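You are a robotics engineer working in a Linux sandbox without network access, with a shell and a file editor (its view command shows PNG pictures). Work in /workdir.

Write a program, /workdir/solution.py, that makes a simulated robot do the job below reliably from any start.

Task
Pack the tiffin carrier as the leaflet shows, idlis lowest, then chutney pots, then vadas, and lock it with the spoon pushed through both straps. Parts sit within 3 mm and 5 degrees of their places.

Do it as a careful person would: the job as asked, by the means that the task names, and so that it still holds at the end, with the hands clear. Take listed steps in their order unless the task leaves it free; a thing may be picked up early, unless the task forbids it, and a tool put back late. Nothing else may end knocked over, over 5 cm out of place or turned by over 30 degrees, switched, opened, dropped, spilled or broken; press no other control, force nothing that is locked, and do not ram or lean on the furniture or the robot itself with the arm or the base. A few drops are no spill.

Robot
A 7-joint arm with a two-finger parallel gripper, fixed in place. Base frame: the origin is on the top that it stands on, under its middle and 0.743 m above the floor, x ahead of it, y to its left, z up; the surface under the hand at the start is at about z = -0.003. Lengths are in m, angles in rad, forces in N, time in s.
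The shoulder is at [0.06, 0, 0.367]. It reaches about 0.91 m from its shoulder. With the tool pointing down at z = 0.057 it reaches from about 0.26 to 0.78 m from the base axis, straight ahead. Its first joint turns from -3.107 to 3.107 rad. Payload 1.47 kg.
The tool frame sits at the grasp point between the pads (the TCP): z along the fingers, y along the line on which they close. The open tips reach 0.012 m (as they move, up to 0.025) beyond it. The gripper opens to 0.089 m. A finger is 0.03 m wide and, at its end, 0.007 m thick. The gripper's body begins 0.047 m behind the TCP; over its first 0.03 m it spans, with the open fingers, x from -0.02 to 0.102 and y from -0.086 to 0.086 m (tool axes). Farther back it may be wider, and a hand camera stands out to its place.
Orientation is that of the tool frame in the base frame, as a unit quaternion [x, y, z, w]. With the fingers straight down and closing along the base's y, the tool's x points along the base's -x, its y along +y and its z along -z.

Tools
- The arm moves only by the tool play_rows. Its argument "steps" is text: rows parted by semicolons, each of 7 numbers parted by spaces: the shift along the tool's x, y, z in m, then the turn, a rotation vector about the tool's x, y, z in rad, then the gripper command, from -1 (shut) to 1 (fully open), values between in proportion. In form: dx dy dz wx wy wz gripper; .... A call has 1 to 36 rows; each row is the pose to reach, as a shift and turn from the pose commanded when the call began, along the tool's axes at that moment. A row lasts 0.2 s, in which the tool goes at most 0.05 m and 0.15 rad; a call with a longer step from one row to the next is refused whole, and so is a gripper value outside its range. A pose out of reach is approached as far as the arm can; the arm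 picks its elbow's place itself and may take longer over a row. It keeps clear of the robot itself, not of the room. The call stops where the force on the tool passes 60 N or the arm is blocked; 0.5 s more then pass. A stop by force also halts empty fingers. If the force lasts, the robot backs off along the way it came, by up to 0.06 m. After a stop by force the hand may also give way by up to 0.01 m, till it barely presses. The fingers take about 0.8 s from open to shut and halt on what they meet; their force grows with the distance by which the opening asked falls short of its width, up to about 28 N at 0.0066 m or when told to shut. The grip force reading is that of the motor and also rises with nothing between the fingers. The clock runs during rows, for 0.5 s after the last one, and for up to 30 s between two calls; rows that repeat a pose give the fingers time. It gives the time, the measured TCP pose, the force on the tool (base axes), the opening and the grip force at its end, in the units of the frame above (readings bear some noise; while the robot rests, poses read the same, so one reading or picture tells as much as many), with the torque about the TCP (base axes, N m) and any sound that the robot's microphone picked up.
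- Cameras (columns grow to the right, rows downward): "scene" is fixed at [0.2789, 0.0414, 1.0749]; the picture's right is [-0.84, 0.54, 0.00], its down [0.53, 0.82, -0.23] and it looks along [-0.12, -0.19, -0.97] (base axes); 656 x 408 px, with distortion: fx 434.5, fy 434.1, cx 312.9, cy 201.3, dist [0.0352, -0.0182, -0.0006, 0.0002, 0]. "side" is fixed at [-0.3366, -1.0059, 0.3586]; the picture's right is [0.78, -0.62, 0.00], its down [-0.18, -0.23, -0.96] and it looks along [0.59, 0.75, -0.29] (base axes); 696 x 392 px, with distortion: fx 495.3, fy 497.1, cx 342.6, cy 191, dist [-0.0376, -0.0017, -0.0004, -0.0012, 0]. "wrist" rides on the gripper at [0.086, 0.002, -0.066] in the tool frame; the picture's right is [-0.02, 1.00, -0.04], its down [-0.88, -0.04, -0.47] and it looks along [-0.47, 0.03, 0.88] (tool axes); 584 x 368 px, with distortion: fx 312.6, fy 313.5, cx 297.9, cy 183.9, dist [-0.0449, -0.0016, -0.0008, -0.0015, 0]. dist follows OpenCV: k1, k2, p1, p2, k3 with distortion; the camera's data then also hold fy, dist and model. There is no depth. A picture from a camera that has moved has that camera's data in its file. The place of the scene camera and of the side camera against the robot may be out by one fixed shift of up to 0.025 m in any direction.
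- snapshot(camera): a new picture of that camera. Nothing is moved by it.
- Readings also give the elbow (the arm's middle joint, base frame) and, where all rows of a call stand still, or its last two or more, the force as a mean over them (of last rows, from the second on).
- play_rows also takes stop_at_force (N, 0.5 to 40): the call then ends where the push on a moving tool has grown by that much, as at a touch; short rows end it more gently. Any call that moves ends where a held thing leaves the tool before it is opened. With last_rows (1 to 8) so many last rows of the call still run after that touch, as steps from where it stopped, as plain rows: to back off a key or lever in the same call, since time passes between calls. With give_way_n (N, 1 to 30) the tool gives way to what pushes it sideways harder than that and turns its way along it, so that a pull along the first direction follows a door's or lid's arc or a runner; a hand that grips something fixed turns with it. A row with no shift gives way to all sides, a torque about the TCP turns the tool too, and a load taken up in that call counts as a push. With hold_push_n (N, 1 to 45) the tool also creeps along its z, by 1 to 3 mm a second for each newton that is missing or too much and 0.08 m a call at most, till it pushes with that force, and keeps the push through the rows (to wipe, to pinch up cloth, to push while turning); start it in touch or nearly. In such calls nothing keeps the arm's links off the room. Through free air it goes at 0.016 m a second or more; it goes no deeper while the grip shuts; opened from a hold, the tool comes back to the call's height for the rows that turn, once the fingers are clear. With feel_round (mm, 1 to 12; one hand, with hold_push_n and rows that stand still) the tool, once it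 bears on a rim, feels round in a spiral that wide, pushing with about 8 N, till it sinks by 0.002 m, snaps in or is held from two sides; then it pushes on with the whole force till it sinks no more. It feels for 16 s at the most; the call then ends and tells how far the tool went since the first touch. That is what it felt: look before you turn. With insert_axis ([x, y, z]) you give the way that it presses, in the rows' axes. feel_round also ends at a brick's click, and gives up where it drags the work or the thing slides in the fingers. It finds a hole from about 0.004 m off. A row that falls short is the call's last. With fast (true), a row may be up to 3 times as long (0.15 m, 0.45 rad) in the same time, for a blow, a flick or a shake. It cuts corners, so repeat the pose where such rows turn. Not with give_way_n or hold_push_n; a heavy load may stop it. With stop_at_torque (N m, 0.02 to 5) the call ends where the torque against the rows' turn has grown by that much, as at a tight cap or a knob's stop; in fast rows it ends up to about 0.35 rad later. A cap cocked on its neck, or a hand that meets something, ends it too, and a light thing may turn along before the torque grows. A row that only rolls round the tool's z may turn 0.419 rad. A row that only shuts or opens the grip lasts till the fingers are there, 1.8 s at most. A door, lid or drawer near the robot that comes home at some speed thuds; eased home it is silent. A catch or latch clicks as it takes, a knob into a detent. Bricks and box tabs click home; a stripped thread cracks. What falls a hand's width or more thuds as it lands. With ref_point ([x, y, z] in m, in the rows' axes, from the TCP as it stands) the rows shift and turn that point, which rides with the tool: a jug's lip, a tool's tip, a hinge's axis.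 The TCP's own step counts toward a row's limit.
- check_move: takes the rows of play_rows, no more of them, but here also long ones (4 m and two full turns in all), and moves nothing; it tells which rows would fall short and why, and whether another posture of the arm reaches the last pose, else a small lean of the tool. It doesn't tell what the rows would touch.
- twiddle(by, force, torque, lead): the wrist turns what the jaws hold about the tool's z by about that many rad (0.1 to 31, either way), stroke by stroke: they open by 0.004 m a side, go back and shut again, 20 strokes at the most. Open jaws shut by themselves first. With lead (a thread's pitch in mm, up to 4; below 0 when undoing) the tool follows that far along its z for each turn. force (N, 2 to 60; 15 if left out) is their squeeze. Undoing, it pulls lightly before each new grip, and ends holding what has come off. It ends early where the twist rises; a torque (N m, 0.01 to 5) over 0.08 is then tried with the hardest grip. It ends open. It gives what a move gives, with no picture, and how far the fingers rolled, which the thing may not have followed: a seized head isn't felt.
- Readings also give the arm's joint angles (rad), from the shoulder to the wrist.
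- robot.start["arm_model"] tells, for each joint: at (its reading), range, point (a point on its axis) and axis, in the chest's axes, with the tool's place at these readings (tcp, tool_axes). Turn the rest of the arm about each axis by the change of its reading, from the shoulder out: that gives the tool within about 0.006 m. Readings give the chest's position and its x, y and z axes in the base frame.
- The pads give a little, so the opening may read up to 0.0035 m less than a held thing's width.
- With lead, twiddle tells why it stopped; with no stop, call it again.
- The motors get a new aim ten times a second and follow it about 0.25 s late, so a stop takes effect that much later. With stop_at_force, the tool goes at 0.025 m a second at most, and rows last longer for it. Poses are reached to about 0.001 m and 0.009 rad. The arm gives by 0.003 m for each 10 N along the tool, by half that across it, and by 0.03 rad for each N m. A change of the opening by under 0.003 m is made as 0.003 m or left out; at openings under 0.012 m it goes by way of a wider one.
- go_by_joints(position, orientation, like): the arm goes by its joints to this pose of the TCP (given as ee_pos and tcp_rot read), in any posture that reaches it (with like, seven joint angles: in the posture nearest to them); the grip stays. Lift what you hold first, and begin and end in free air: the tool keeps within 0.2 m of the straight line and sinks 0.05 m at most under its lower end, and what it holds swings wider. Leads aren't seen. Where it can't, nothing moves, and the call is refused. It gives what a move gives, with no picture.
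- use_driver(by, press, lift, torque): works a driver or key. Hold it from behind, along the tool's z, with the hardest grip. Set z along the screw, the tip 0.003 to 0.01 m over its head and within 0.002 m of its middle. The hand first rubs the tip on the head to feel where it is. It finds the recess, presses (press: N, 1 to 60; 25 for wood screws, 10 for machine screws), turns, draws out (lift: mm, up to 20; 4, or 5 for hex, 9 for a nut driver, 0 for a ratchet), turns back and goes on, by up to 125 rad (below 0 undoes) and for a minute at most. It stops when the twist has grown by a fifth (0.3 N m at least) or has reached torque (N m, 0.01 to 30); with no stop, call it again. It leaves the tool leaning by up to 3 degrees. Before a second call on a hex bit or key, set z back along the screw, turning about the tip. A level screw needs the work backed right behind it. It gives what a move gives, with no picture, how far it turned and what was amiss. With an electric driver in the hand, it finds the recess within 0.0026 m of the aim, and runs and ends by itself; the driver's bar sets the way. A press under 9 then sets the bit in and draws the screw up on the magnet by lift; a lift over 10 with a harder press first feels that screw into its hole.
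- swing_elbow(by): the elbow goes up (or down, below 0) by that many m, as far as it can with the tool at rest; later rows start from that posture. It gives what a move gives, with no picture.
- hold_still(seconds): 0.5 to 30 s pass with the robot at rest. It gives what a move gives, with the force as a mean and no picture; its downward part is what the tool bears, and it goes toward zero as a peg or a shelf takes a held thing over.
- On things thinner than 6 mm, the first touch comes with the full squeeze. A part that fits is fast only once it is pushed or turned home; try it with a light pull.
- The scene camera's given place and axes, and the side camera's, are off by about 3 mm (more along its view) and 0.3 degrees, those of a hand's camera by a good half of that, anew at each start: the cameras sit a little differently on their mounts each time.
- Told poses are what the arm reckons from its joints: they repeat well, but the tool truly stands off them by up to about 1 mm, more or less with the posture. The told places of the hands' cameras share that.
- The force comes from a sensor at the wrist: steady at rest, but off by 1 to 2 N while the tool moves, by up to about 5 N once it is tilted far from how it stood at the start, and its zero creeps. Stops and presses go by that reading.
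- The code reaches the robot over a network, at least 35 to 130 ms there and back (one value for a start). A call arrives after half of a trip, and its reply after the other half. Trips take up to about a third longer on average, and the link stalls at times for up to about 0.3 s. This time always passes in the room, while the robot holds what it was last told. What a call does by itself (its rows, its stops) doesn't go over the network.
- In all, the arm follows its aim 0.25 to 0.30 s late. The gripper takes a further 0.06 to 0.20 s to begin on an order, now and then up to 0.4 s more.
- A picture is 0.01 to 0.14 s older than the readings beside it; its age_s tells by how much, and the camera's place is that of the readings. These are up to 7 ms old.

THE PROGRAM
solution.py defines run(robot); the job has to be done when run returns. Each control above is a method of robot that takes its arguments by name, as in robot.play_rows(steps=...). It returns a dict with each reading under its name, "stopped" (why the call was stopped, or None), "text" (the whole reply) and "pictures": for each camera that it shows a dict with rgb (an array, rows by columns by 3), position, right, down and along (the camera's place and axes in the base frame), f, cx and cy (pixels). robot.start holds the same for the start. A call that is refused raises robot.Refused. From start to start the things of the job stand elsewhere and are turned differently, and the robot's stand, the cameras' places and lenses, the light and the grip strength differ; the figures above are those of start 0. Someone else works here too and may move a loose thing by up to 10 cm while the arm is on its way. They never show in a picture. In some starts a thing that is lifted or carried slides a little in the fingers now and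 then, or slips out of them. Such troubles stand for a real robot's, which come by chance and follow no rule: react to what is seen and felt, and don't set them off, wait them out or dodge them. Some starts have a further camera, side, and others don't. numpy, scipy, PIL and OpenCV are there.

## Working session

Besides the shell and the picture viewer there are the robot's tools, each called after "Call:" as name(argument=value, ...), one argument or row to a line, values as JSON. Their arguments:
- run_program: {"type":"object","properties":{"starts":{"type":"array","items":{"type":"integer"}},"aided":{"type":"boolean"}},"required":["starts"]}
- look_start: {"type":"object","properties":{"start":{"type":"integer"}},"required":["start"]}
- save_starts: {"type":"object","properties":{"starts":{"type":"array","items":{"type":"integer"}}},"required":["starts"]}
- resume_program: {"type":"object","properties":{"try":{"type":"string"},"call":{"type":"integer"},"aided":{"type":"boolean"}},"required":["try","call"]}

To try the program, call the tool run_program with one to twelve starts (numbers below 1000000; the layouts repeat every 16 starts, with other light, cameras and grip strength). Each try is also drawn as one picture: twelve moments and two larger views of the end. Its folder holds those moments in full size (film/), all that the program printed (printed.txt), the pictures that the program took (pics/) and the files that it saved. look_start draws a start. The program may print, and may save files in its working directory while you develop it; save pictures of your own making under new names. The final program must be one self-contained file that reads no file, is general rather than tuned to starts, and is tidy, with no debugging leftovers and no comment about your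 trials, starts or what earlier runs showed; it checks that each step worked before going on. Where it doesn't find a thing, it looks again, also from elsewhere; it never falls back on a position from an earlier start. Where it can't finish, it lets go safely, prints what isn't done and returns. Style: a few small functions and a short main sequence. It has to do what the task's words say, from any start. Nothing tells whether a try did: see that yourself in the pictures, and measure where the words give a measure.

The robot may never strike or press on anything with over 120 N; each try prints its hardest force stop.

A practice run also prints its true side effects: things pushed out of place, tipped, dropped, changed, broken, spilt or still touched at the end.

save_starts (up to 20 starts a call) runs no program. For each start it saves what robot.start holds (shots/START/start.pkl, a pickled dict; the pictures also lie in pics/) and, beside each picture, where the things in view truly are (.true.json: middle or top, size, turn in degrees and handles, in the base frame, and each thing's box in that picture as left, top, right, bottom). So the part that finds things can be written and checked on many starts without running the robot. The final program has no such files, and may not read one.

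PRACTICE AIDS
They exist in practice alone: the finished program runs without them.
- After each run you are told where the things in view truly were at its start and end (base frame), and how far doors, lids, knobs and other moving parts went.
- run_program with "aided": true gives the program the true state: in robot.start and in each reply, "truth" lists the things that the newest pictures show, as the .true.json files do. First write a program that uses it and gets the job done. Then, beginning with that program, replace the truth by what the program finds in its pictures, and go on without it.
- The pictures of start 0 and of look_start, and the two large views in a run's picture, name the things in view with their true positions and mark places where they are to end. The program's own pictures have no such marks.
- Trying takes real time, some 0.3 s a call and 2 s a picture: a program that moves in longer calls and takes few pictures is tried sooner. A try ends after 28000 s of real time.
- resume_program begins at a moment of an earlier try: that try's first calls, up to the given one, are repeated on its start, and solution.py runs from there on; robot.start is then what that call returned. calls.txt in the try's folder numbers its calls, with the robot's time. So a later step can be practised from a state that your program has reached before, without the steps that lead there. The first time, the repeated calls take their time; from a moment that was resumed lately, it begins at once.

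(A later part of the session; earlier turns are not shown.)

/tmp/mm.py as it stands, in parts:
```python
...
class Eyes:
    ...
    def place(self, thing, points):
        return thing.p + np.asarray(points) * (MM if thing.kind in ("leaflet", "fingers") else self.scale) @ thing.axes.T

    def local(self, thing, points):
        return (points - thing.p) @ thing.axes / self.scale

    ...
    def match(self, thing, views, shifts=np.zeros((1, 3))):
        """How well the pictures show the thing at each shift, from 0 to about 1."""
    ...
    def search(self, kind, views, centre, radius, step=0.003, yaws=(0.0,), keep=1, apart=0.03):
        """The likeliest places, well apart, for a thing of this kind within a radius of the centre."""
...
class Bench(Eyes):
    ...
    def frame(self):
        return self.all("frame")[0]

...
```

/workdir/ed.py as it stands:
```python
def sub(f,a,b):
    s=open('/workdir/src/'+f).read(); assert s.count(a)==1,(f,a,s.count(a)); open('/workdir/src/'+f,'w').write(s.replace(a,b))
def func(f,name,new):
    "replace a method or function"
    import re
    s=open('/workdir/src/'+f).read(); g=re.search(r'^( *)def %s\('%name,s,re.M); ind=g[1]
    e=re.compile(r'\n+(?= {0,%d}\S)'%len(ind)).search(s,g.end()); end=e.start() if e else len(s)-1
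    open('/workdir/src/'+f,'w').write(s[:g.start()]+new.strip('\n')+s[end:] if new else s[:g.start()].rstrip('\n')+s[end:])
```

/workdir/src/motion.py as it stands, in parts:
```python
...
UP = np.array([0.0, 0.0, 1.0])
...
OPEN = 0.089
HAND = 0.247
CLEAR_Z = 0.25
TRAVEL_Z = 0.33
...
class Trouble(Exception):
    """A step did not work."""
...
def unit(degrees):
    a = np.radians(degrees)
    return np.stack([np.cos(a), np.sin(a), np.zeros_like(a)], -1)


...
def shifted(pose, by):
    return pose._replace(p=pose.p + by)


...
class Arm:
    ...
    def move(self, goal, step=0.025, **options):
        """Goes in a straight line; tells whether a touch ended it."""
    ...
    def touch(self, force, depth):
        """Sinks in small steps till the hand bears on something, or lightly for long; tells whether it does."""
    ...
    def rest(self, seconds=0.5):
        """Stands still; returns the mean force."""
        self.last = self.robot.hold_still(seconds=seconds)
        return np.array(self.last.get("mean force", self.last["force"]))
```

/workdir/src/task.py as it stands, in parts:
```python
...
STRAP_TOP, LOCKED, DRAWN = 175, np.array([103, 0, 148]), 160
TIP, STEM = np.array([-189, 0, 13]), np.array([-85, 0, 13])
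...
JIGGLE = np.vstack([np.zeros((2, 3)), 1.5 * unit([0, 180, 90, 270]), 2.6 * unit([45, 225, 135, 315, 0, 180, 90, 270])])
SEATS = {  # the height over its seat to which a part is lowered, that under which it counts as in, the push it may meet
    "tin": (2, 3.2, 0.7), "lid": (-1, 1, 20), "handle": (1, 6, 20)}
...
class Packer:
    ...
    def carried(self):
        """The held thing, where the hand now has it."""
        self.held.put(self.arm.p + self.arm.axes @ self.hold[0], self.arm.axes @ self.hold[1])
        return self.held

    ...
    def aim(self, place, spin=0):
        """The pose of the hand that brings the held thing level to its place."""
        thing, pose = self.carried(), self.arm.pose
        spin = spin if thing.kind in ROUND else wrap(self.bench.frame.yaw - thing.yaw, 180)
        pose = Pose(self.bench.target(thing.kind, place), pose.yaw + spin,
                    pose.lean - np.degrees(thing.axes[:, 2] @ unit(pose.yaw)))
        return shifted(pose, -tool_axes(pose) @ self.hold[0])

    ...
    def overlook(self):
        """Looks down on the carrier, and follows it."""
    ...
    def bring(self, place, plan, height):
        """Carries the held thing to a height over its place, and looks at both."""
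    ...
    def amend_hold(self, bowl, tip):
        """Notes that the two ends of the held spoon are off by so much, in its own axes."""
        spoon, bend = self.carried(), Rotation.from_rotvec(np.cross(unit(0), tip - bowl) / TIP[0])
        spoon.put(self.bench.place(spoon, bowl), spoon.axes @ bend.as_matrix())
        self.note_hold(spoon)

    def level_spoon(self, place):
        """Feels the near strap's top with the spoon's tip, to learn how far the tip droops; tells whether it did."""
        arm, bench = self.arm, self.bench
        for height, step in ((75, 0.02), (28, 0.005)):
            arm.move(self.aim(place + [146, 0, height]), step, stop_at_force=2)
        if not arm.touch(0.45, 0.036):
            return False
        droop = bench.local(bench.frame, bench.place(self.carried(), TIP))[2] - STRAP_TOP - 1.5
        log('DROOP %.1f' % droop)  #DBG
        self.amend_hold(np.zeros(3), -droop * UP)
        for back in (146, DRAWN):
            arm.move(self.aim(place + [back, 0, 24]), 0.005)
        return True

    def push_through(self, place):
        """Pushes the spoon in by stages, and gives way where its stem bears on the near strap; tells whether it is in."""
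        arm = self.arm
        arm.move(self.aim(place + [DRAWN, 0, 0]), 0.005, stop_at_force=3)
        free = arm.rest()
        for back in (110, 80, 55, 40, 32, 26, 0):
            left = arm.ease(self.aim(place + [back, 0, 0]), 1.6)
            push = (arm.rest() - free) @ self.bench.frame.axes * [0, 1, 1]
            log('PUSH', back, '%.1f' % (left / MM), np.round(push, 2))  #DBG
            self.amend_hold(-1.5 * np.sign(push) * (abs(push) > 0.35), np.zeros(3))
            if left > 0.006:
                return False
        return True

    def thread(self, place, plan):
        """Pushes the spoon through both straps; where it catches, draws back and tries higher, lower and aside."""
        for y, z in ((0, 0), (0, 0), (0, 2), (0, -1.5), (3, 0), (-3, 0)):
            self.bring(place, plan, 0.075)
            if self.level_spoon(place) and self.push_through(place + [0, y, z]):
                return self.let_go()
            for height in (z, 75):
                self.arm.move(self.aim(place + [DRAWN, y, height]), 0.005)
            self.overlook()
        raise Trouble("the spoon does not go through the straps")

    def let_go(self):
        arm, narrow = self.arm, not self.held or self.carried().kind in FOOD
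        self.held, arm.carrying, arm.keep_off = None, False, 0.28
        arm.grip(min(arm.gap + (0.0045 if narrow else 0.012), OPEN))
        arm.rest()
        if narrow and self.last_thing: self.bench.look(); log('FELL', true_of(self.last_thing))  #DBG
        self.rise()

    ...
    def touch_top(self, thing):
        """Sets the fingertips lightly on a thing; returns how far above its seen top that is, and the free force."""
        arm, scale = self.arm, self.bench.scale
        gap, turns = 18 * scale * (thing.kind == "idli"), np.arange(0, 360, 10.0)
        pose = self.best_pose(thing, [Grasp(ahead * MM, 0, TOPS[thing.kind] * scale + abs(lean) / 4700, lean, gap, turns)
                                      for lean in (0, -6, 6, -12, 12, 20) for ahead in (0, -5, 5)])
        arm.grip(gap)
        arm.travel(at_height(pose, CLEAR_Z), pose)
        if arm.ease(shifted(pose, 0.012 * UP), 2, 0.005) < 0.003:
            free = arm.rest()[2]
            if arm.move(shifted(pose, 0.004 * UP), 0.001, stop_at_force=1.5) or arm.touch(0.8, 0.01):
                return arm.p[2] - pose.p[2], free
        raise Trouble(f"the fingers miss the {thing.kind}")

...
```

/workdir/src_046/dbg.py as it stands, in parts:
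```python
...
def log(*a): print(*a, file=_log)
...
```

```bash
cd /workdir && rm -rf src_048 && cp -r src src_048 && cat ed.py && cat src/exp.py && cat > e1.py <<'E'
from ed import *
func('motion.py','touch','''    def torque(self):
        """The torque about the wrist's sensor, which reads much steadier than the force."""
        return self.last["moment"] + np.cross(SENSOR * self.axes[:, 2], self.last["force"])

    def sink(self, depth, felt):
        """Sinks in small steps till something is felt; tells whether it is."""
        for _ in range(round(depth / 0.0007)):
            if felt():
                return True
            self.move(shifted(self.pose, -0.0007 * UP))
        return False
''')
sub('motion.py','HAND = 0.247\n','HAND, SENSOR = 0.247, 0.14  # from the TCP back to the wrist and to its force sensor\n')
sub('task.py','''            if arm.move(shifted(pose, 0.004 * UP), 0.001, stop_at_force=1.5) or arm.touch(0.8, 0.01):
''','''            early = arm.move(shifted(pose, 0.004 * UP), 0.001, stop_at_force=1.5)
            if early or arm.sink(0.011, lambda: arm.rest()[2] - free > 1.1):
''')
func('task.py','level_spoon','''    def level_spoon(self, place):
        """Feels the near strap's top with the spoon's tip, to learn how far the tip droops; tells whether it did."""
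        arm, bench = self.arm, self.bench
        for _ in range(4):
            arm.move(self.aim(place + [146, 0, 75]), 0.01, stop_at_force=3)
            free = arm.torque()
            arm.move(self.aim(place + [146, 0, 24]), 0.005, stop_at_force=3)
            arm.sink(0.03, lambda: (arm.torque() - free) @ bench.frame.axes[:, 1] > 0.05)
            droop = bench.local(bench.frame, bench.place(self.carried(), TIP))[2] - STRAP_TOP - 1.5
            log('DROOP %.1f' % droop)  #DBG
            self.amend_hold(np.zeros(3), -droop * UP)
            if abs(droop) < 4:
                for back in (146, DRAWN):
                    arm.move(self.aim(place + [back, 0, 24]), 0.005)
                return True
        return False
''')
func('task.py','push_through','''    def push_through(self, place):
        """Pushes the spoon in by steps: gives way where its stem bears, and feels round where its tip catches."""
        arm, axes, back, probes = self.arm, self.bench.frame.axes, DRAWN, list(np.diff(PROBES, axis=0))
        arm.move(self.aim(place + [back, 0, 0]), 0.005, stop_at_force=3)
        free = np.array([arm.rest(), arm.torque()])
        while back > 0:
            back -= 6 if 34 < back < 146 else 2
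            arm.move(self.aim(place + [back, 0, 0]), 0.002)
            force, torque = ([arm.rest(), arm.torque()] - free) @ axes
            log('PUSH', back, np.round(force, 1), np.round(torque, 2))  #DBG
            if min(force[0], -torque[1] / SENSOR) < 1:
                push = force * [0, 1, 1] + 25 * np.cross(unit(0), torque)
                off = -np.sign(push) * (abs(push) > 1.1)
                self.amend_hold(1.2 * off, 0.6 * off * (back > 130))
            elif probes:
                back += 6
                arm.move(self.aim(place + [back, 0, 0]), 0.002)
                self.amend_hold(np.zeros(3), probes.pop(0))
                log('PROBE')  #DBG
            else:
                return False
        return True
''')
func('task.py','thread','''    def thread(self, place, plan):
        """Pushes the spoon through both straps; where it does not go, draws it back and measures anew."""
        for _ in range(2):
            self.bring(place, plan, 0.075)
            if self.level_spoon(place) and self.push_through(place):
                return self.let_go()
            for height in (0, 75):
                self.arm.move(self.aim(place + [DRAWN, 0, height]), 0.005)
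            self.overlook()
        raise Trouble("the spoon does not go through the straps")
''')
sub('task.py','SEATS = {','PROBES = 2.5 * np.array([[0, 0, 0], [0, 1, 0], [0, -1, 0], [0, 0, -1], [0, 0, 1]])\nSEATS = {')
E
python3 e1.py && grep -n "ease(" src/*.py | grep -v aided1
```

```text
def sub(f,a,b):
    s=open('/workdir/src/'+f).read(); assert s.count(a)==1,(f,a,s.count(a)); open('/workdir/src/'+f,'w').write(s.replace(a,b))
def func(f,name,new):
    "replace a method or function"
    import re
    s=open('/workdir/src/'+f).read(); g=re.search(r'^( *)def %s\('%name,s,re.M); ind=g[1]
    e=re.compile(r'\n+(?= {0,%d}\S)'%len(ind)).search(s,g.end()); end=e.start() if e else len(s)-1
    open('/workdir/src/'+f,'w').write(s[:g.start()]+new.strip('\n')+s[end:] if new else s[:g.start()].rstrip('\n')+s[end:])


def run(robot):
    k = load_state(robot, '046_start30/state1363.pkl'); arm = k.arm; arm.opening = 0
    for i in range(8):
        k.bench.look()
        try: arm.move(shifted(arm.pose, -0.002 * UP), 0.001)
        except Trouble as t: log(t)
    k.bench.look()
src/motion.py:241:    def ease(self, goal, force, step=0.002):
src/task.py:303:            if arm.ease(shifted(goal, 0.02 * UP), 2.5, 0.005) > 0.003:
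src/task.py:395:                bench.fit_crease(thing, views[0])
src/task.py:407:        if arm.ease(shifted(pose, 0.012 * UP), 2, 0.005) < 0.003:
src/vision.py:229:    def fit_crease(self, thing, view):
```

```bash
cd /workdir && cat > e2.py <<'E'
from ed import *
sub('task.py','''            if abs(droop) < 4:
                for back in (146, DRAWN):
                    arm.move(self.aim(place + [back, 0, 24]), 0.005)
                return True
        return False
''','''            if abs(droop) < 4:
                break
        for back in (146, DRAWN):
            arm.move(self.aim(place + [back, 0, 24]), 0.005)
        return abs(droop) < 4
''')
E
python3 e2.py; grep -H "TROUBLE\|NUDGEFAIL" runs/048*/log.txt | cut -c10- ; grep -h GAUGE runs/048*/log.txt; grep -n -B14 "in the way of the pot" runs/048_start101/log.txt | grep -v hold | cut -c1-190
```

```text
start101/log.txt:TROUBLE something is in the way of the pot
start101/log.txt:TROUBLE the pot is not where it was
start101/log.txt:TROUBLE the spoon does not go through the straps
start101/log.txt:TROUBLE the spoon is not where it was
start103/log.txt:TROUBLE the idli slipped out of the fingers
start105/log.txt:TROUBLE the tin is not where it was
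start107/log.txt:TROUBLE the vada is not where it was
start107/log.txt:TROUBLE the spoon does not go through the straps
start111/log.txt:TROUBLE the pot is not where it was
start96/log.txt:TROUBLE the vada is not where it was
start97/log.txt:TROUBLE the handle is not where it was
start98/log.txt:TROUBLE the vada is not where it was
GAUGE 1.0 ERR [ 0.1 -0.1 -0.1] tilt0 dyaw0.3
GAUGE 0.4 ERR [-0.5 -0.1 -0. ] tilt0 dyaw0.2
GAUGE 1.1 ERR [-0.2 -0.2 -1. ] tilt0 dyaw-0.4
GAUGE 1.0 ERR [-0.5  0.1 -1. ] tilt0 dyaw0.5
GAUGE -0.5 ERR [-0.1 -0.8 -0.2] tilt0 dyaw-0.5
GAUGE -0.1 ERR [-0.7 -0.1 -0.1] tilt0 dyaw-0.2
GAUGE 0.3 ERR [ 0.8 -0.6 -0.1] tilt0 dyaw0.1
GAUGE 0.4 ERR [ 0.3 -0.4 -1. ] tilt0 dyaw-0.0
GAUGE 0.5 ERR [ 0.4  0.4 -1. ] tilt0 dyaw-0.4
GAUGE -0.0 ERR [-0.3  0.8  0.2] tilt0 dyaw-0.2
GAUGE 0.9 ERR [ 0.1 -0.7 -0.5] tilt0 dyaw-0.4
987-   #762 play 4 t1115 [325.2  87.3 331. ] y71.8 l18.0 r-0.0 F [0.1, -0.1, -0.1] M [0.02, 0.03, -0.04] g62.7/0.1 q [ 0.5 -0.5  0.   2.5 -0.2  1.4  2.4] 
988-   #763 go_b  t1118 [ 343.7 -311.2  329.9] y30.0 l0.1 r0.1 F [0.1, -0.1, 0.0] M [0.02, 0.03, -0.01] g62.7/0.1 q [-0.8 -0.2 -0.   2.2 -0.   1.1  1.8] 
989-   #764 check_move every row is in reach
990-   #765 play 8 t1121 [ 343.8 -313.2  140.6] y30.1 l0.1 r0.1 F [0.1, 0.0, -0.1] M [0.0, 0.03, -0.01] g62.7/0.1 q [-0.8  0.2 -0.   2.4  0.   0.5  1.8] 
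992-   #767 snap s052
993-track pot[ 338.2 -314.2    0.9] y0.0 t0.0 s0.76 by [0.1 0.6 0. ] ERR [-0.8 -1.2 -0.1] tilt0 was0.68 +0
994-   #768 play 1 t1123 [ 343.1 -310.9  140.2] y30.1 l0.1 r0.1 F [0.1, -0.1, -0.1] M [0.02, 0.02, -0.01] g62.7/0.2 q [-0.8  0.2 -0.   2.4  0.   0.5  1.8] 
995-   #769 play 15 stop_at=3 t1127 [ 343.8 -311.2   69.4] y30.1 l-0.1 r0.2 F [0.0, -0.1, -0.1] M [0.02, 0.01, -0.01] g62.7/0.0 q [-0.8  0.4 -0.   2.4  0.   0.3  1.8] 
997-   #771 snap s053
998-track pot[ 338.2 -314.3    0.9] y0.0 t0.0 s0.69 by [-0.  -0.1  0. ] ERR [-0.8 -1.3 -0.1] tilt0 was0.69 +0
999-   #772 play 1 t1129 [ 343.8 -311.2   69.6] y30.1 l-0.0 r0.1 F [0.0, -0.1, -0.1] M [0.02, 0.01, -0.01] g62.7/0.1 q [-0.8  0.4 -0.   2.4  0.   0.3  1.8] 
1000-   #773 play 10 stop_at=3 t1131 [ 343.6 -312.    53.2] y30.1 l-0.1 r0.2 F [0.0, -0.1, 0.2] M [0.01, 0.02, -0.01] g62.7/0.5 q [-0.8  0.5 -0.   2.4  0.   0.3  1.8] stopped in row 7: the f
1001:TROUBLE something is in the way of the pot
```

```bash
cd /workdir && ./mk task.py dbg.py && python3 -c "import ast;ast.parse(open('solution.py').read())"
```

```text
(no output)
```

Call:
run_program(
  starts=[98,101,105,107,111,100,102,106,108,115],
  aided=true,
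)

```text
start 98: the program ran to its end; ended at 1873 s after 1381 calls; force stops 0; side effects: none; picture: runs/049_start98/film.png
truly, at the start (base frame, m): tiffin frame middle [0.315, -0.267, 0.092], turned 104.0 degrees; tiffin tin middle [0.229, 0.056, 0.028], turned -62.0 degrees; tiffin tin middle [0.408, -0.076, 0.028], turned -132.0 degrees; tiffin tin middle [0.376, 0.063, 0.028], turned -75.0 degrees; tiffin lid middle [0.242, -0.087, 0.018], turned 130.0 degrees; idli middle [0.466, -0.363, 0.015], turned -125.0 degrees; idli middle [0.522, -0.436, 0.015], turned -130.0 degrees; idli middle [0.531, -0.502, 0.015], turned -10.0 degrees; idli middle [0.583, -0.536, 0.015], turned -160.0 degrees; chutney pot middle [0.469, -0.498, 0.02], turned -10.0 degrees; chutney pot middle [0.367, -0.514, 0.02], turned 51.0 degrees; chutney pot middle [0.425, -0.424, 0.02], turned 104.0 degrees; vada middle [0.336, -0.444, 0.015], turned 136.0 degrees; vada middle [0.408, -0.594, 0.015], turned -164.0 degrees; vada middle [0.499, -0.555, 0.015], turned 173.0 degrees; tiffin handle middle [0.257, -0.653, 0.026], turned -93.0 degrees
truly, at the end (base frame, m): tiffin frame middle [0.317, -0.268, 0.092], turned 104.0 degrees; tiffin tin middle [0.316, -0.268, 0.113], turned -179.0 degrees; tiffin tin middle [0.317, -0.267, 0.028], turned -149.0 degrees; tiffin tin middle [0.316, -0.267, 0.071], turned 130.0 degrees; tiffin lid middle [0.316, -0.269, 0.146], turned 119.0 degrees; idli middle [0.288, -0.25, 0.021], turned -95.0 degrees; idli middle [0.299, -0.297, 0.021], turned 59.0 degrees; idli middle [0.336, -0.238, 0.021], turned 23.0 degrees; idli middle [0.347, -0.286, 0.021], turned -177.0 degrees; chutney pot middle [0.325, -0.236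, 0.069], turned 131.0 degrees; chutney pot middle [0.284, -0.276, 0.069], turned 125.0 degrees; chutney pot middle [0.339, -0.293, 0.069], turned 92.0 degrees; vada middle [0.285, -0.277, 0.106], turned -149.0 degrees; vada middle [0.34, -0.293, 0.106], turned -156.0 degrees; vada middle [0.326, -0.236, 0.106], turned -57.0 degrees; tiffin handle middle [0.317, -0.268, 0.187], turned -76.0 degrees
Starting over with the vada: the vada is not where it was

start 101: the program ran to its end; ended at 1825 s after 1271 calls; force stops 0; side effects: none; picture: runs/049_start101/film.png
truly, at the start (base frame, m): tiffin frame middle [0.246, 0.014, 0.09], turned -175.0 degrees; tiffin tin middle [0.159, 0.361, 0.025], turned 156.0 degrees; tiffin tin middle [0.184, 0.216, 0.025], turned -79.0 degrees; tiffin tin middle [0.316, 0.374, 0.025], turned 59.0 degrees; tiffin lid middle [0.328, 0.223, 0.015], turned 124.0 degrees; idli middle [0.391, 0.019, 0.007], turned 109.0 degrees; idli middle [0.416, -0.323, 0.012], turned -36.0 degrees; idli middle [0.302, -0.17, 0.012], turned -135.0 degrees; idli middle [0.243, -0.176, 0.012], turned -143.0 degrees; chutney pot middle [0.373, -0.161, 0.017], turned 26.0 degrees; chutney pot middle [0.341, -0.228, 0.017], turned 77.0 degrees; chutney pot middle [0.339, -0.313, 0.017], turned 34.0 degrees; vada middle [0.275, -0.326, 0.012], turned -20.0 degrees; vada middle [0.412, -0.251, 0.012], turned 140.0 degrees; vada middle [0.257, -0.244, 0.012], turned -111.0 degrees; tiffin handle middle [0.2, -0.269, 0.027], turned 105.0 degrees
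truly, at the end (base frame, m): tiffin frame middle [0.264, 0.012, 0.09], turned -152.0 degrees; tiffin tin middle [0.263, 0.012, 0.068], turned 94.0 degrees; tiffin tin middle [0.263, 0.012, 0.111], turned -160.0 degrees; tiffin tin middle [0.263, 0.013, 0.026], turned 27.0 degrees; tiffin lid middle [0.263, 0.012, 0.145], turned 112.0 degrees; idli middle [0.298, 0.002, 0.018], turned 62.0 degrees; idli middle [0.273, 0.046, 0.018], turned 87.0 degrees; idli middle [0.229, 0.022, 0.018], turned -106.0 degrees; idli middle [0.254, -0.023, 0.018], turned -26.0 degrees; chutney pot middle [0.279, -0.016, 0.066], turned -5.0 degrees; chutney pot middle [0.229, 0.013, 0.066], turned 115.0 degrees; chutney pot middle [0.279, 0.04, 0.066], turned -131.0 degrees; vada middle [0.23, 0.013, 0.103], turned 23.0 degrees; vada middle [0.28, 0.039, 0.103], turned -6.0 degrees; vada middle [0.28, -0.016, 0.103], turned -141.0 degrees; tiffin handle middle [0.264, 0.012, 0.186], turned -152.0 degrees

start 105: the program ran to its end; ended at 1455 s after 1042 calls; force stops 0; side effects: none; picture: runs/049_start105/film.png
truly, at the start (base frame, m): tiffin frame middle [0.343, -0.365, 0.081], turned 130.0 degrees; tiffin tin middle [0.253, -0.614, 0.025], turned -70.0 degrees; tiffin tin middle [0.422, -0.743, 0.025], turned 160.0 degrees; tiffin tin middle [0.418, -0.602, 0.025], turned 132.0 degrees; tiffin lid middle [0.292, -0.758, 0.017], turned 60.0 degrees; idli middle [0.313, -0.068, 0.013], turned -102.0 degrees; idli middle [0.358, 0.014, 0.013], turned 68.0 degrees; idli middle [0.43, -0.114, 0.013], turned -106.0 degrees; idli middle [0.432, -0.179, 0.013], turned 152.0 degrees; chutney pot middle [0.444, -0.061, 0.017], turned -46.0 degrees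; chutney pot middle [0.456, 0.009, 0.017], turned 38.0 degrees; chutney pot middle [0.29, -0.169, 0.017], turned -154.0 degrees; vada middle [0.346, -0.162, 0.013], turned 69.0 degrees; vada middle [0.368, -0.073, 0.013], turned -106.0 degrees; vada middle [0.294, 0.006, 0.013], turned -153.0 degrees; tiffin handle middle [0.13, -0.638, 0.022], turned 91.0 degrees
truly, at the end (base frame, m): tiffin frame middle [0.346, -0.365, 0.081], turned 134.0 degrees; tiffin tin middle [0.345, -0.365, 0.025], turned -47.0 degrees; tiffin tin middle [0.347, -0.365, 0.099], turned -137.0 degrees; tiffin tin middle [0.346, -0.365, 0.062], turned 147.0 degrees; tiffin lid middle [0.348, -0.364, 0.127], turned 107.0 degrees; idli middle [0.346, -0.334, 0.018], turned -52.0 degrees; idli middle [0.376, -0.366, 0.018], turned 12.0 degrees; idli middle [0.314, -0.364, 0.018], turned -17.0 degrees; idli middle [0.344, -0.396, 0.018], turned 169.0 degrees; chutney pot middle [0.319, -0.357, 0.06], turned -42.0 degrees; chutney pot middle [0.352, -0.393, 0.06], turned 67.0 degrees; chutney pot middle [0.366, -0.345, 0.06], turned -130.0 degrees; vada middle [0.353, -0.392, 0.092], turned -91.0 degrees; vada middle [0.318, -0.356, 0.092], turned -142.0 degrees; vada middle [0.367, -0.345, 0.092], turned 69.0 degrees; tiffin handle middle [0.347, -0.364, 0.163], turned 134.0 degrees

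start 107: the program ran to its end; ended at 1931 s after 1373 calls; force stops 0; side effects: none; picture: runs/049_start107/film.png
truly, at the start (base frame, m): tiffin frame middle [0.295, 0.092, 0.085], turned 140.0 degrees; tiffin tin middle [0.359, 0.344, 0.024], turned -1.0 degrees; tiffin tin middle [0.21, 0.348, 0.024], turned 171.0 degrees; tiffin tin middle [0.362, 0.497, 0.024], turned 74.0 degrees; tiffin lid middle [0.207, 0.499, 0.015], turned -85.0 degrees; idli middle [0.258, -0.305, 0.011], turned -105.0 degrees; idli middle [0.383, -0.184, 0.011], turned 110.0 degrees; idli middle [0.266, -0.134, 0.011], turned -64.0 degrees; idli middle [0.407, -0.243, 0.011], turned -98.0 degrees; chutney pot middle [0.406, -0.117, 0.016], turned 121.0 degrees; chutney pot middle [0.258, -0.21, 0.016], turned 79.0 degrees; chutney pot middle [0.386, -0.318, 0.016], turned 112.0 degrees; vada middle [0.321, -0.15, 0.011], turned -13.0 degrees; vada middle [0.329, -0.212, 0.011], turned 119.0 degrees; vada middle [0.324, -0.273, 0.011], turned 158.0 degrees; tiffin handle middle [0.206, -0.208, 0.026], turned 88.0 degrees
truly, at the end (base frame, m): tiffin frame middle [0.305, 0.095, 0.085], turned 140.0 degrees; tiffin tin middle [0.306, 0.095, 0.064], turned -121.0 degrees; tiffin tin middle [0.306, 0.096, 0.105], turned 151.0 degrees; tiffin tin middle [0.306, 0.096, 0.024], turned 155.0 degrees; tiffin lid middle [0.305, 0.095, 0.136], turned -129.0 degrees; idli middle [0.34, 0.099, 0.017], turned 166.0 degrees; idli middle [0.272, 0.091, 0.017], turned 135.0 degrees; idli middle [0.309, 0.062, 0.017], turned 33.0 degrees; idli middle [0.303, 0.128, 0.017], turned -163.0 degrees; chutney pot middle [0.294, 0.123, 0.062], turned 21.0 degrees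; chutney pot middle [0.285, 0.071, 0.062], turned 174.0 degrees; chutney pot middle [0.336, 0.089, 0.062], turned 66.0 degrees; vada middle [0.287, 0.072, 0.098], turned 68.0 degrees; vada middle [0.295, 0.125, 0.098], turned 135.0 degrees; vada middle [0.338, 0.09, 0.098], turned 64.0 degrees; tiffin handle middle [0.305, 0.095, 0.175], turned 140.0 degrees

start 111: the program ran to its end; ended at 1782 s after 1273 calls; force stops 0; side effects: none; picture: runs/049_start111/film.png
truly, at the start (base frame, m): tiffin frame middle [0.337, -0.283, 0.072], turned -82.0 degrees; tiffin tin middle [0.218, 0.048, 0.016], turned 15.0 degrees; tiffin tin middle [0.367, -0.072, 0.016], turned -157.0 degrees; tiffin tin middle [0.372, 0.065, 0.016], turned 14.0 degrees; tiffin lid middle [0.218, -0.088, 0.008], turned 125.0 degrees; idli middle [0.484, -0.278, 0.0], turned 172.0 degrees; idli middle [0.398, -0.529, 0.004], turned 120.0 degrees; idli middle [0.536, -0.543, 0.004], turned -134.0 degrees; idli middle [0.467, -0.614, 0.004], turned -143.0 degrees; chutney pot middle [0.46, -0.539, 0.008], turned -89.0 degrees; chutney pot middle [0.521, -0.616, 0.008], turned -35.0 degrees; chutney pot middle [0.409, -0.624, 0.008], turned 65.0 degrees; vada middle [0.46, -0.43, 0.004], turned -141.0 degrees; vada middle [0.393, -0.466, 0.004], turned -140.0 degrees; vada middle [0.504, -0.485, 0.004], turned 108.0 degrees; tiffin handle middle [0.342, -0.554, 0.017], turned 90.0 degrees
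truly, at the end (base frame, m): tiffin frame middle [0.337, -0.281, 0.072], turned -81.0 degrees; tiffin tin middle [0.337, -0.282, 0.09], turned 31.0 degrees; tiffin tin middle [0.336, -0.282, 0.053], turned 72.0 degrees; tiffin tin middle [0.336, -0.281, 0.016], turned 2.0 degrees; tiffin lid middle [0.337, -0.281, 0.119], turned 112.0 degrees; idli middle [0.317, -0.306, 0.009], turned 93.0 degrees; idli middle [0.312, -0.263, 0.009], turned 125.0 degrees; idli middle [0.355, -0.256, 0.009], turned -55.0 degrees; idli middle [0.361, -0.299, 0.009], turned -104.0 degrees; chutney pot middle [0.309, -0.286, 0.051], turned -25.0 degrees; chutney pot middle [0.355, -0.304, 0.051], turned -31.0 degrees; chutney pot middle [0.346, -0.257, 0.051], turned -156.0 degrees; vada middle [0.309, -0.286, 0.084], turned -62.0 degrees; vada middle [0.356, -0.304, 0.084], turned -142.0 degrees; vada middle [0.348, -0.255, 0.084], turned -133.0 degrees; tiffin handle middle [0.337, -0.281, 0.155], turned 98.0 degrees

start 100: the program ran to its end; ended at 1412 s after 1048 calls; force stops 0; side effects: none; picture: runs/049_start100/film.png
truly, at the start (base frame, m): tiffin frame middle [0.365, -0.23, 0.079], turned 37.0 degrees; tiffin tin middle [0.359, 0.023, 0.019], turned 73.0 degrees; tiffin tin middle [0.222, 0.004, 0.019], turned 7.0 degrees; tiffin tin middle [0.341, 0.155, 0.019], turned -83.0 degrees; tiffin lid middle [0.204, 0.136, 0.01], turned 125.0 degrees; idli middle [0.463, -0.586, 0.006], turned -28.0 degrees; idli middle [0.379, -0.392, 0.006], turned -90.0 degrees; idli middle [0.477, -0.504, 0.006], turned -144.0 degrees; idli middle [0.329, -0.471, 0.006], turned 117.0 degrees; chutney pot middle [0.39, -0.563, 0.011], turned 156.0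 degrees; chutney pot middle [0.466, -0.43, 0.011], turned -61.0 degrees; chutney pot middle [0.399, -0.472, 0.011], turned -91.0 degrees; vada middle [0.431, -0.373, 0.006], turned -12.0 degrees; vada middle [0.329, -0.588, 0.006], turned -151.0 degrees; vada middle [0.321, -0.412, 0.006], turned -30.0 degrees; tiffin handle middle [0.272, -0.5, 0.02], turned -83.0 degrees
truly, at the end (base frame, m): tiffin frame middle [0.365, -0.23, 0.079], turned 37.0 degrees; tiffin tin middle [0.364, -0.23, 0.058], turned 0.0 degrees; tiffin tin middle [0.364, -0.23, 0.098], turned -57.0 degrees; tiffin tin middle [0.366, -0.23, 0.019], turned 173.0 degrees; tiffin lid middle [0.365, -0.231, 0.13], turned 56.0 degrees; idli middle [0.397, -0.235, 0.012], turned 53.0 degrees; idli middle [0.333, -0.225, 0.012], turned 52.0 degrees; idli middle [0.37, -0.197, 0.012], turned -67.0 degrees; idli middle [0.36, -0.262, 0.012], turned 68.0 degrees; chutney pot middle [0.352, -0.259, 0.056], turned 97.0 degrees; chutney pot middle [0.345, -0.206, 0.056], turned -69.0 degrees; chutney pot middle [0.395, -0.227, 0.056], turned -20.0 degrees; vada middle [0.346, -0.205, 0.091], turned 4.0 degrees; vada middle [0.353, -0.258, 0.091], turned 155.0 degrees; vada middle [0.395, -0.227, 0.091], turned 92.0 degrees; tiffin handle middle [0.365, -0.23, 0.169], turned 36.0 degrees

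start 102: the program ran to its end; ended at 2095 s after 1586 calls; force stops 0; side effects: none; picture: runs/049_start102/film.png
truly, at the start (base frame, m): tiffin frame middle [0.3, -0.345, 0.079], turned -178.0 degrees; tiffin tin middle [0.336, -0.131, 0.02], turned 166.0 degrees; tiffin tin middle [0.195, -0.128, 0.02], turned -32.0 degrees; tiffin tin middle [0.339, 0.004, 0.02], turned -179.0 degrees; tiffin lid middle [0.208, 0.013, 0.011], turned 134.0 degrees; idli middle [0.331, -0.537, 0.008], turned 56.0 degrees; idli middle [0.339, -0.59, 0.008], turned 79.0 degrees; idli middle [0.197, -0.616, 0.008], turned 86.0 degrees; idli middle [0.213, -0.537, 0.008], turned 161.0 degrees; chutney pot middle [0.282, -0.617, 0.012], turned 33.0 degrees; chutney pot middle [0.338, -0.663, 0.012], turned -26.0 degrees; chutney pot middle [0.359, -0.717, 0.012], turned -155.0 degrees; vada middle [0.369, -0.456, 0.004], turned -111.0 degrees; vada middle [0.2, -0.725, 0.008], turned 109.0 degrees; vada middle [0.275, -0.682, 0.008], turned 161.0 degrees; tiffin handle middle [-0.008, -0.66, 0.018], turned -82.0 degrees
truly, at the end (base frame, m): tiffin frame middle [0.371, -0.343, 0.079], turned -179.0 degrees; tiffin tin middle [0.371, -0.342, 0.02], turned 87.0 degrees; tiffin tin middle [0.37, -0.343, 0.097], turned -73.0 degrees; tiffin tin middle [0.37, -0.343, 0.059], turned 71.0 degrees; tiffin lid middle [0.207, 0.008, 0.011], turned 130.0 degrees; idli middle [0.349, -0.321, 0.013], turned -68.0 degrees; idli middle [0.393, -0.32, 0.013], turned 179.0 degrees; idli middle [0.395, -0.365, 0.013], turned 139.0 degrees; idli middle [0.348, -0.365, 0.013], turned 93.0 degrees; chutney pot middle [0.396, -0.357, 0.057], turned 83.0 degrees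; chutney pot middle [0.37, -0.314, 0.057], turned 131.0 degrees; chutney pot middle [0.345, -0.357, 0.057], turned 137.0 degrees; vada middle [0.371, -0.312, 0.091], turned -80.0 degrees; vada middle [0.346, -0.358, 0.091], turned 50.0 degrees; vada middle [0.396, -0.357, 0.091], turned -153.0 degrees; tiffin handle middle [0.371, -0.344, 0.146], turned 1.0 degrees
Starting over with the lid: it slipped out of the fingers
Not done: the handle sits 3 mm from its place
Not done: the spoon sits 67 mm from its place

start 106: the program ran to its end; ended at 1725 s after 1235 calls; force stops 0; side effects: none; picture: runs/049_start106/film.png
truly, at the start (base frame, m): tiffin frame middle [0.377, -0.276, 0.078], turned -77.0 degrees; tiffin tin middle [0.196, 0.11, 0.021], turned 72.0 degrees; tiffin tin middle [0.22, -0.027, 0.021], turned -27.0 degrees; tiffin tin middle [0.326, 0.149, 0.021], turned 16.0 degrees; tiffin lid middle [0.364, -0.009, 0.012], turned 149.0 degrees; idli middle [0.502, -0.407, 0.008], turned 64.0 degrees; idli middle [0.38, -0.413, 0.008], turned -162.0 degrees; idli middle [0.492, -0.533, 0.008], turned 5.0 degrees; idli middle [0.344, -0.513, 0.008], turned -172.0 degrees; chutney pot middle [0.432, -0.501, 0.013], turned 65.0 degrees; chutney pot middle [0.439, -0.583, 0.013], turned 56.0 degrees; chutney pot middle [0.352, -0.617, 0.013], turned 37.0 degrees; vada middle [0.445, -0.435, 0.008], turned -94.0 degrees; vada middle [0.506, -0.476, 0.008], turned -31.0 degrees; vada middle [0.498, -0.61, 0.008], turned -149.0 degrees; tiffin handle middle [0.18, -0.546, 0.018], turned -95.0 degrees
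truly, at the end (base frame, m): tiffin frame middle [0.377, -0.276, 0.078], turned -77.0 degrees; tiffin tin middle [0.376, -0.276, 0.059], turned 24.0 degrees; tiffin tin middle [0.377, -0.276, 0.097], turned -14.0 degrees; tiffin tin middle [0.376, -0.275, 0.02], turned -151.0 degrees; tiffin lid middle [0.377, -0.277, 0.127], turned 13.0 degrees; idli middle [0.36, -0.302, 0.014], turned -83.0 degrees; idli middle [0.349, -0.259, 0.014], turned -123.0 degrees; idli middle [0.391, -0.25, 0.014], turned 73.0 degrees; idli middle [0.403, -0.292, 0.014], turned -163.0 degrees; chutney pot middle [0.385, -0.248, 0.057], turned -157.0 degrees; chutney pot middle [0.347, -0.283, 0.057], turned 124.0 degrees; chutney pot middle [0.396, -0.297, 0.057], turned 40.0 degrees; vada middle [0.385, -0.247, 0.09], turned 39.0 degrees; vada middle [0.349, -0.283, 0.09], turned 168.0 degrees; vada middle [0.397, -0.297, 0.09], turned -112.0 degrees; tiffin handle middle [0.376, -0.277, 0.163], turned -77.0 degrees

start 108: the program ran to its end; ended at 188 s after 78 calls; force stops 0; side effects: none; picture: runs/049_start108/film.png
truly, at the start (base frame, m): tiffin frame middle [0.35, 0.298, 0.083], turned 174.0 degrees; tiffin tin middle [0.252, 0.089, 0.025], turned 19.0 degrees; tiffin tin middle [0.221, -0.055, 0.025], turned 61.0 degrees; tiffin tin middle [0.412, -0.07, 0.025], turned 161.0 degrees; tiffin lid middle [0.409, 0.082, 0.016], turned -153.0 degrees; idli middle [0.298, 0.674, 0.012], turned 147.0 degrees; idli middle [0.354, 0.659, 0.012], turned 155.0 degrees; idli middle [0.438, 0.537, 0.012], turned -176.0 degrees; idli middle [0.447, 0.477, 0.012], turned 25.0 degrees; chutney pot middle [0.446, 0.656, 0.017], turned -89.0 degrees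; chutney pot middle [0.453, 0.6, 0.017], turned 164.0 degrees; chutney pot middle [0.295, 0.475, 0.017], turned 17.0 degrees; vada middle [0.379, 0.592, 0.012], turned 167.0 degrees; vada middle [0.307, 0.574, 0.012], turned -14.0 degrees; vada middle [0.356, 0.503, 0.012], turned -143.0 degrees; tiffin handle middle [0.257, 0.574, 0.026], turned 91.0 degrees
truly, at the end (base frame, m): tiffin frame middle [0.35, 0.298, 0.083], turned 174.0 degrees; tiffin tin middle [0.252, 0.089, 0.025], turned 19.0 degrees; tiffin tin middle [0.221, -0.055, 0.025], turned 61.0 degrees; tiffin tin middle [0.412, -0.07, 0.025], turned 161.0 degrees; tiffin lid middle [0.409, 0.082, 0.016], turned -153.0 degrees; idli middle [0.298, 0.674, 0.012], turned 147.0 degrees; idli middle [0.354, 0.659, 0.012], turned 155.0 degrees; idli middle [0.438, 0.537, 0.012], turned -176.0 degrees; idli middle [0.447, 0.477, 0.012], turned 25.0 degrees; chutney pot middle [0.446, 0.656, 0.017], turned -89.0 degrees; chutney pot middle [0.453, 0.6, 0.017], turned 164.0 degrees; chutney pot middle [0.295, 0.475, 0.017], turned 17.0 degrees; vada middle [0.379, 0.592, 0.012], turned 167.0 degrees; vada middle [0.307, 0.574, 0.012], turned -14.0 degrees; vada middle [0.356, 0.503, 0.012], turned -143.0 degrees; tiffin handle middle [0.257, 0.574, 0.026], turned 91.0 degrees
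Stopped, as not found: spoon. Not packed: tin, idli, idli, idli, idli, tin, pot, pot, pot, tin, vada, vada, vada, lid, handle, spoon

start 115: the simulator could not run this start; take another
```

```bash
cd /workdir && cat > sp <<'E'
#!/usr/bin/env python3
import sys,glob,re
for d in sorted(glob.glob(f'/workdir/runs/{sys.argv[1]}*'),key=lambda s:int(s.split('start')[1])):
    out=[];on=False
    for l in open(d+'/log.txt') if glob.glob(d+'/log.txt') else []:
        if l.startswith('PLAN spoon'): on=True; out.append('P'+re.search(r' c(\S+)',l)[1])
        if not on: continue
        if l.startswith('DROOP'): out.append('d'+l.split()[1])
        if l.startswith('PUSH'):
            v=[float(x) for x in re.findall(r'-?\d+\.?\d*',l)]; b=int(v[0]); y=v[2]-25*v[6]; z=v[3]+25*v[5]
            if min(v[1],-v[5]/.14)>=1: out.append('X%d(%.1f)'%(b,v[1]))
            elif max(abs(y),abs(z))>1.1: out.append(str(b)+('y%+.0f'%y)*(abs(y)>1.1)+('z%+.0f'%z)*(abs(z)>1.1))
        g=re.match(r'RESULT (\w+) seen \[(.*?)\]',l)
        if g: out.append('['+' '.join(g[2].split()[:2])+']')
        if l.startswith('TROUBLE'): out.append('!')
        if l.startswith('SLID'): out.append('~')
        if l.startswith('LOST'): out.append('?')
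    print(d.split('start')[1]+':',' '.join(out))
E
chmod +x sp; ./sp 049; rm -rf runs/049_start115; ./fin 049
```

```text
98: P17.7 P0.1 d0.2 [0.3 -2.9] [-0.6 0.4]
100: P26.7 P0.2 d-0.9 [-0.2 -0.5]
101: P20.0 d7.9 d0.3 [2. 0.] [-0.4 0.4]
102: P0.4 d1.2 126z-1 108z-3 102z-3 90z-3 84z-3 78z-2 72y+1z-2 66z-2 X54(1.1) X48(4.3) X48(4.0) X48(3.0) 48z-2 42z+3 36z+2 28z-2 22z+2 20y-2z+2 18z-2 16z-2 12z+2 10z+2 8z+5 6z-2 4z-2 ? ? [-68.3 -4.5] [-66.3 -4.7] [-66.3 -3.8] [-65.9 -3.3] [-67.2 -3.2]
105: P66.7 P6.1 d8.7 d-2.9 48y-1 22y+2z-1 20y+2z-1 18y+4 16y+1 14y-2 12z+2 [0.8 -0.7]
106: P29.2 P0.1 d-0.1 [-0.9 -0.8]
107: P16.3 ? P0.4 d0.2 [-1. -0.6]
108: 
111: P28.3 P0.1 d-0.2 [0.7 -0.7]
98: t1.2 i0.1 i1.0 i0.9 i0.9 t1.4 p1.6 p1.2 p1.2 t1.0 v1.5 v0.6 v1.1 l1.4 h0.3
100: t1.0 i0.6 i0.6 i0.8 i0.6 t1.1 p1.4 p0.9 p1.7 t1.0 v0.2 v0.8 v0.8 l1.7 h2.2t2
101: t1.4 i1.4 i1.3 i1.3 i0.5 t1.1 p2.6 p1.9 p1.4 t1.0 v2.0 v1.1 v1.5 l1.1 h0.6
102: t1.0 i1.3 i1.1 i0.2 i0.9 t1.1 p1.5 p1.3 p1.1 t1.0 v1.0 v1.4 v1.3 l- h18.3t3
105: t1.0 i1.6 i1.6 i0.8 i0.7 t0.2 p0.7 p1.0 p0.7 t1.0 v1.2 v0.9 v0.5 l2.4 h1.4
106: t1.6 i1.0 i2.8 i1.3 i0.8 t1.0 p1.4 p0.7 p1.2 t0.2 v0.8 v1.0 v1.0 l1.0 h1.5
107: t1.4 i2.2 i0.9 i1.1 i1.1 t1.0 p0.7 p1.4 p0.3 t1.5 v2.4 v1.1 v2.3 l0.3 h0.6
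108: t- i- i- i- i- t- p- p- p- t- v- v- v- l- h-
111: t1.0 i1.2 i0.8 i0.8 i2.1 t1.5 p0.8 p3.3 p0.9 t1.2 v1.1 v1.2 v0.8 l0.5 h0.6
```

```bash
cd /workdir && grep -n -E "PLAN lid|PLAN handle|STATE" runs/049_start102/log.txt | tail -8; a=$(grep -B1 "PLAN lid" runs/049_start102/log.txt | head -1 | cut -d' ' -f2); ./lg 049_start102 $a $((a+75)) | grep -v hold | cut -c1-200
```

```text
1137:STATE 847
1210:STATE 900
1211:PLAN lid[207.4  14.4  -0.7] y-0.0 t0.0 s0.51 c6.0 [-0.0033  0.      0.0202 33.      0.0308] [300.      0.014 280.      0.   ]
1254:STATE 938
1255:PLAN lid[ 299.4 -344.2  114.7] y0.0 t0.0 s0.36 c0.0 [-0.      0.      0.0125  0.      0.0308] [120.      0.014 300.      0.   ]
1267:STATE 943
1268:PLAN handle[  -8.4 -658.1   -4.7] y97.7 t0.0 s0.61 c0.1 [-0.      0.      0.0265  0.      0.0135] [0.    0.014 0.    0.   ]
1544:STATE 1179
 #900 snap s086
track frame[299.9 -345.5 -4.7] y-178.0 s0.41 by [-0.1 0.1 -0.] ERR [-0.1 1.5 1.3] dyaw0.0 was0.39 +13
track frame[299.9 -345.5 -4.7] y-178.0 s0.30 by [0. -0. -0.] ERR [-0.1 1.5 1.3] dyaw0.0 was0.30 +0
track tin[298.9 -345.7 76.2] y-37.9 s0.43 by [-0. 0. 0.] ERR [-0.1 1.3 1.2] was0.43 +0
track vada[274.6 -360.7 82.] y-58.1 s0.67 by [-0. -0.2 -0.] ERR [-0.4 1.3 1.] was0.65 +0
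AGAIN vada seen [0.6 0.8 -0.] 0.9 TRUE [0.4 0.9 0.1] 1.0
track vada[324.9 -359. 82.] y46.7 s0.62 by [-0.1 0.1 -0.] ERR [-1.1 1. 1.] was0.63 +0
AGAIN vada seen [-0.9 0.6 -0.] 1.1 TRUE [-0.4 1.1 0.1] 1.1
track vada[298.6 -314.2 82.] y32.0 s0.62 by [-0.4 1.8 -0.] ERR [-1.4 1.8 1.] was0.49 +0
RESULT vada seen [0.2 1.5 -0.] 1.6 TRUE [1. 1.1 0.1] 1.5
STATE 900
PLAN lid[207.4 14.4 -0.7] y-0.0 s0.51 c6.0 [-0.0033 0. 0.0202 33. 0.0308] [300. 0.014 280. 0.]
 #901 play 1 [274.2 -292.4 265.4] y116.0 l18.1 F [-0.58, -0.25, -0.06] g44.8/0.0 
 #902 play 3 [274. -291.9 329.3] y116.1 l18.0 F [-0.7, -0.2, 0.0] g44.8/0.0 
 #903 go_b [340.3 9.6 330.] y-60.0 l32.9 F [0.3, -0.6, 0.0] g44.8/0.0 
 #905 play 7 [212.3 5.9 249.] y-60.2 l32.9 F [0.4, -0.8, 0.1] g44.8/0.0 
 #906 play 5 [212.2 6. 138.6] y-60.2 l33.0 F [0.3, -0.8, -0.1] g44.8/0.0 
 #908 snap s087
track lid[207.1 14.1 -0.7] y-0.0 s0.43 by [-0.3 -0.3 -0.] ERR [-0.9 1.1 1.3] was0.41 +0
 #909 play 1 [211.5 4.7 138.8] y-60.2 l32.8 F [0.4, -0.8, 0.0] g44.8/0.1 
 #910 play 15 @3 [212.3 5.4 69.2] y-60.1 l32.9 F [0.0, -0.5, 0.3] g44.8/0.0 
 #912 snap s088
track lid[207.1 13.9 -0.7] y-0.0 s0.36 by [0. -0.3 -0.] ERR [-0.9 0.9 1.3] was0.32 +0
 #913 play 1 [212.2 5.5 69.2] y-60.1 l32.9 F [0.3, -0.7, 0.2] g44.8/0.1 
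 #914 play 11 @3 [212.4 4.8 38.3] y-60.1 l32.9 F [0.3, -0.8, 0.1] g44.8/0.0 
 #915 play 1 [212.4 4.8 38.4] y-60.1 l32.9 F [0.26, -0.69, 0.39] g30.7/28.4 
 #916 play 4 [212.1 5.3 50.3] y-60.1 l32.9 F [0.3, -0.7, -0.9] g30.7/27.8 
 #917 play 1 [215.6 4.7 51.] y-60.1 l32.9 F [0.3, -0.8, -0.7] g30.7/27.8 
 #918 play 5 [214.9 4.5 98.] y-60.1 l32.9 F [0.3, -0.7, -0.7] g30.7/27.6 
 #919 play 7 [215.3 5. 193.1] y-60.1 l32.7 F [0.3, -0.4, 0.3] g0.0/22.7 stopped in row 5: the held thing left the tool heard heard: thud
TROUBLE it slipped out of the fingers
 #921 play 1 [215.3 5. 192.9] y-60.1 l32.7 F [0.16, -0.67, -0.03] g12.0/0.0 
 #923 play 4 [215.4 4.8 223.2] y-60.0 l32.6 F [0.2, -1.0, 0.1] g12.0/0.1 
 #924 play 2 [215.7 5.4 253.7] y-60.0 l32.6 F [0.2, -0.7, 0.0] g12.0/0.2 
 #925 play 1 [215.8 5.4 253.5] y-60.0 l32.6 F [0.38, -0.86, 0.08] g88.8/0.1 
 #926 play 6 [339.8 9.6 328.1] y-60.0 l32.6 F [0.5, -1.0, 0.2] g88.8/0.1 
 #927 go_b [327.3 -84.5 329.8] y85.3 l-0.2 F [-0.4, -0.4, 0.2] g88.8/0.0 
 #930 snap s089
 #931 go_b [339.6 25.6 329.7] y-174.7 l19.9 F [-0.9, -1.0, -0.3] g88.8/0.0 
 #934 snap s090
 #935 go_b [307.3 132. 330.4] y-74.8 l-0.1 F [-0.1, -0.6, 0.2] g88.8/0.1 
 #938 snap s091
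find_again [lid[299.4 -344.2 114.7] y0.0 s0.48, lid[205.3 9. 0.1] y-0.0 t0.0 s0.45]
STATE 938
PLAN lid[299.4 -344.2 114.7] y0.0 s0.36 c0.0 [-0. 0. 0.0125 0. 0.0308] [120. 0.014 300. 0.]
 pose c0.0 294 [0.055 0. 0.26 18. 0.089]
 #939 go_b [273.6 -293.2 329.8] y116.1 l18.0 F [-0.4, 0.0, 0.0] g88.8/0.0 
 #941 play 3 [274.8 -293.2 265.9] y116.1 l18.0 F [-0.3, -0.3, 0.2] g88.8/0.2 
 #943 snap s092
track frame[300.1 -345.5 -4.7] y-178.1 s0.44 by [0.2 -0. -0.] ERR [0.1 1.5 1.3] dyaw-0.1 was0.44 +14
track frame[299.9 -345.5 -4.7] y-178.1 s0.33 by [-0.2 -0. -0.] ERR [-0.1 1.5 1.3] dyaw-0.1 was0.34 +0
track tin[299.1 -345.7 76.2] y-38.0 s0.45 by [0.1 0. 0.] ERR [0.1 1.3 1.2] was0.45 +0
track lid[299.1 -345.7 114.8] y0.0 s0.29 by [-0.3 -1.5 -0.] ERR [92.1 -353.7 116.8] was0.15 +0
RESULT lid seen [-0.8 -0.1 -0.] 0.8 TRUE [-93. 355. -115.7] 384.8
STATE 943
PLAN handle[-8.4 -658.1 -4.7] y97.7 s0.61 c0.1 [-0. 0. 0.0265 0. 0.0135] [0. 0.014 0. 0.]
 #944 play 1 [274.8 -292.7 266.2] y116.2 l18.1 F [-0.47, -0.24, 0.23] g28.0/0.0 
 #945 play 3 [274.5 -292.8 328.8] y116.2 l18.1 F [-0.6, -0.2, 0.2] g28.0/0.0 
 #946 go_b [-6.5 -638.9 330.3] y97.5 l0.2 F [-0.3, -0.4, 0.1] g28.0/0.1 
 #948 play 8 [-8.5 -657.4 145.1] y97.5 l0.2 F [-0.3, -0.3, 0.0] g28.0/0.1 
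 #950 snap s093
track handle[-7.3 -658.3 -4.7] y97.7 s0.63 by [1.2 -0.2 0.] ERR [0.7 1.7 1.3] dyaw-0.3 was0.32 +0
 #951 play 1 [-6.9 -658.3 145.3] y97.5 l0.2 F [-0.3, -0.4, 0.1] g28.0/0.1 
 #952 play 14 @3 [-7.4 -658.1 74.6] y97.5 l0.1 F [-0.5, -0.6, 0.2] g28.0/0.0 
 #954 snap s094
track handle[-7.5 -658.6 -4.7] y97.7 s0.57 by [-0.3 -0.3 -0.] ERR [0.5 1.4 1.3] dyaw-0.3 was0.42 +0
 #955 play 1 [-7.5 -658.5 75.2] y97.5 l0.2 F [-0.2, -0.5, 0.2] g28.0/0.1 
 #956 play 10 @3 [-7. -658.3 44.9] y97.9 l-0.0 F [-0.3, -0.3, 0.1] g28.0/0.1 
 #957 play 1 [-7. -658.4 46.2] y97.9 l-0.0 F [-0.34, -0.37, 0.41] g13.1/28.5 
 #958 play 7 [-6.9 -658.2 105.4] y97.9 l0.1 F [-0.4, -0.4, -1.0] g13.1/27.8 
 #959 play 9 [-5.4 -638.1 328.7] y98.0 l-0.0 F [-0.2, -0.5, -1.4] g13.1/27.5 
 #960 go_b [300.2 -345.7 329.7] y-178.1 l-0.1 F [-0.2, -0.3, -0.9] g13.1/28.2 
 #962 play 4 [299.8 -345.8 244.8] y-178.1 l-0.1 F [-0.2, -0.6, -0.7] g13.1/27.7 
 #964 snap s095
track handle[299.8 -344.7 188.7] y-178.3 t1.2 s0.39 by [-0.1 0.9 -4.9] ERR [-0.2 2.3 -3.3] dyaw-0.3 was0.32 +0
SLID 0.39 ERR [-0.2 2.3 -3.3] dyaw-0.3
shows 0.24 ERR [-0.1 1.5 1.3] dyaw-0.1
 #965 play 3 [299. -346.5 231.5] y-178.1 l0.3 F [-0.3, -0.5, -0.9] g13.1/28.0 
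 #967 play 2 [299.3 -347. 236.6] y-178.1 l0.3 F [-0.3, -0.4, -0.9] g13.1/28.1 
 #968 play 1 [299.2 -346.9 236.4] y-178.1 l0.3 F [-0.3, -0.5, -0.8] g13.1/28.1 
 #969 play 7 @3 [300. -346.4 208.6] y-178.1 l0.3 F [-0.3, -0.5, -0.8] g13.1/28.0 
 #970 play 9 @3 [299.3 -346.4 198.9] y-178.1 l0.3 F [-0.1, -0.5, -0.8] g13.1/27.6 
seat 1.4 [-0.2 -0.6 -0.1]
sides {np.int64(0): 0.2, np.int64(-23): 15.4, np.int64(23): 15.2}
 #973 play 1 [299.4 -346.5 199.2] y-178.1 l0.3 F [-0.23, -0.59, -0.14] g25.6/0.1 
 #975 play 4 [298.8 -346.7 229.1] y-178.1 l0.3 F [-0.2, -0.3, 0.4] g25.6/0.1 
```

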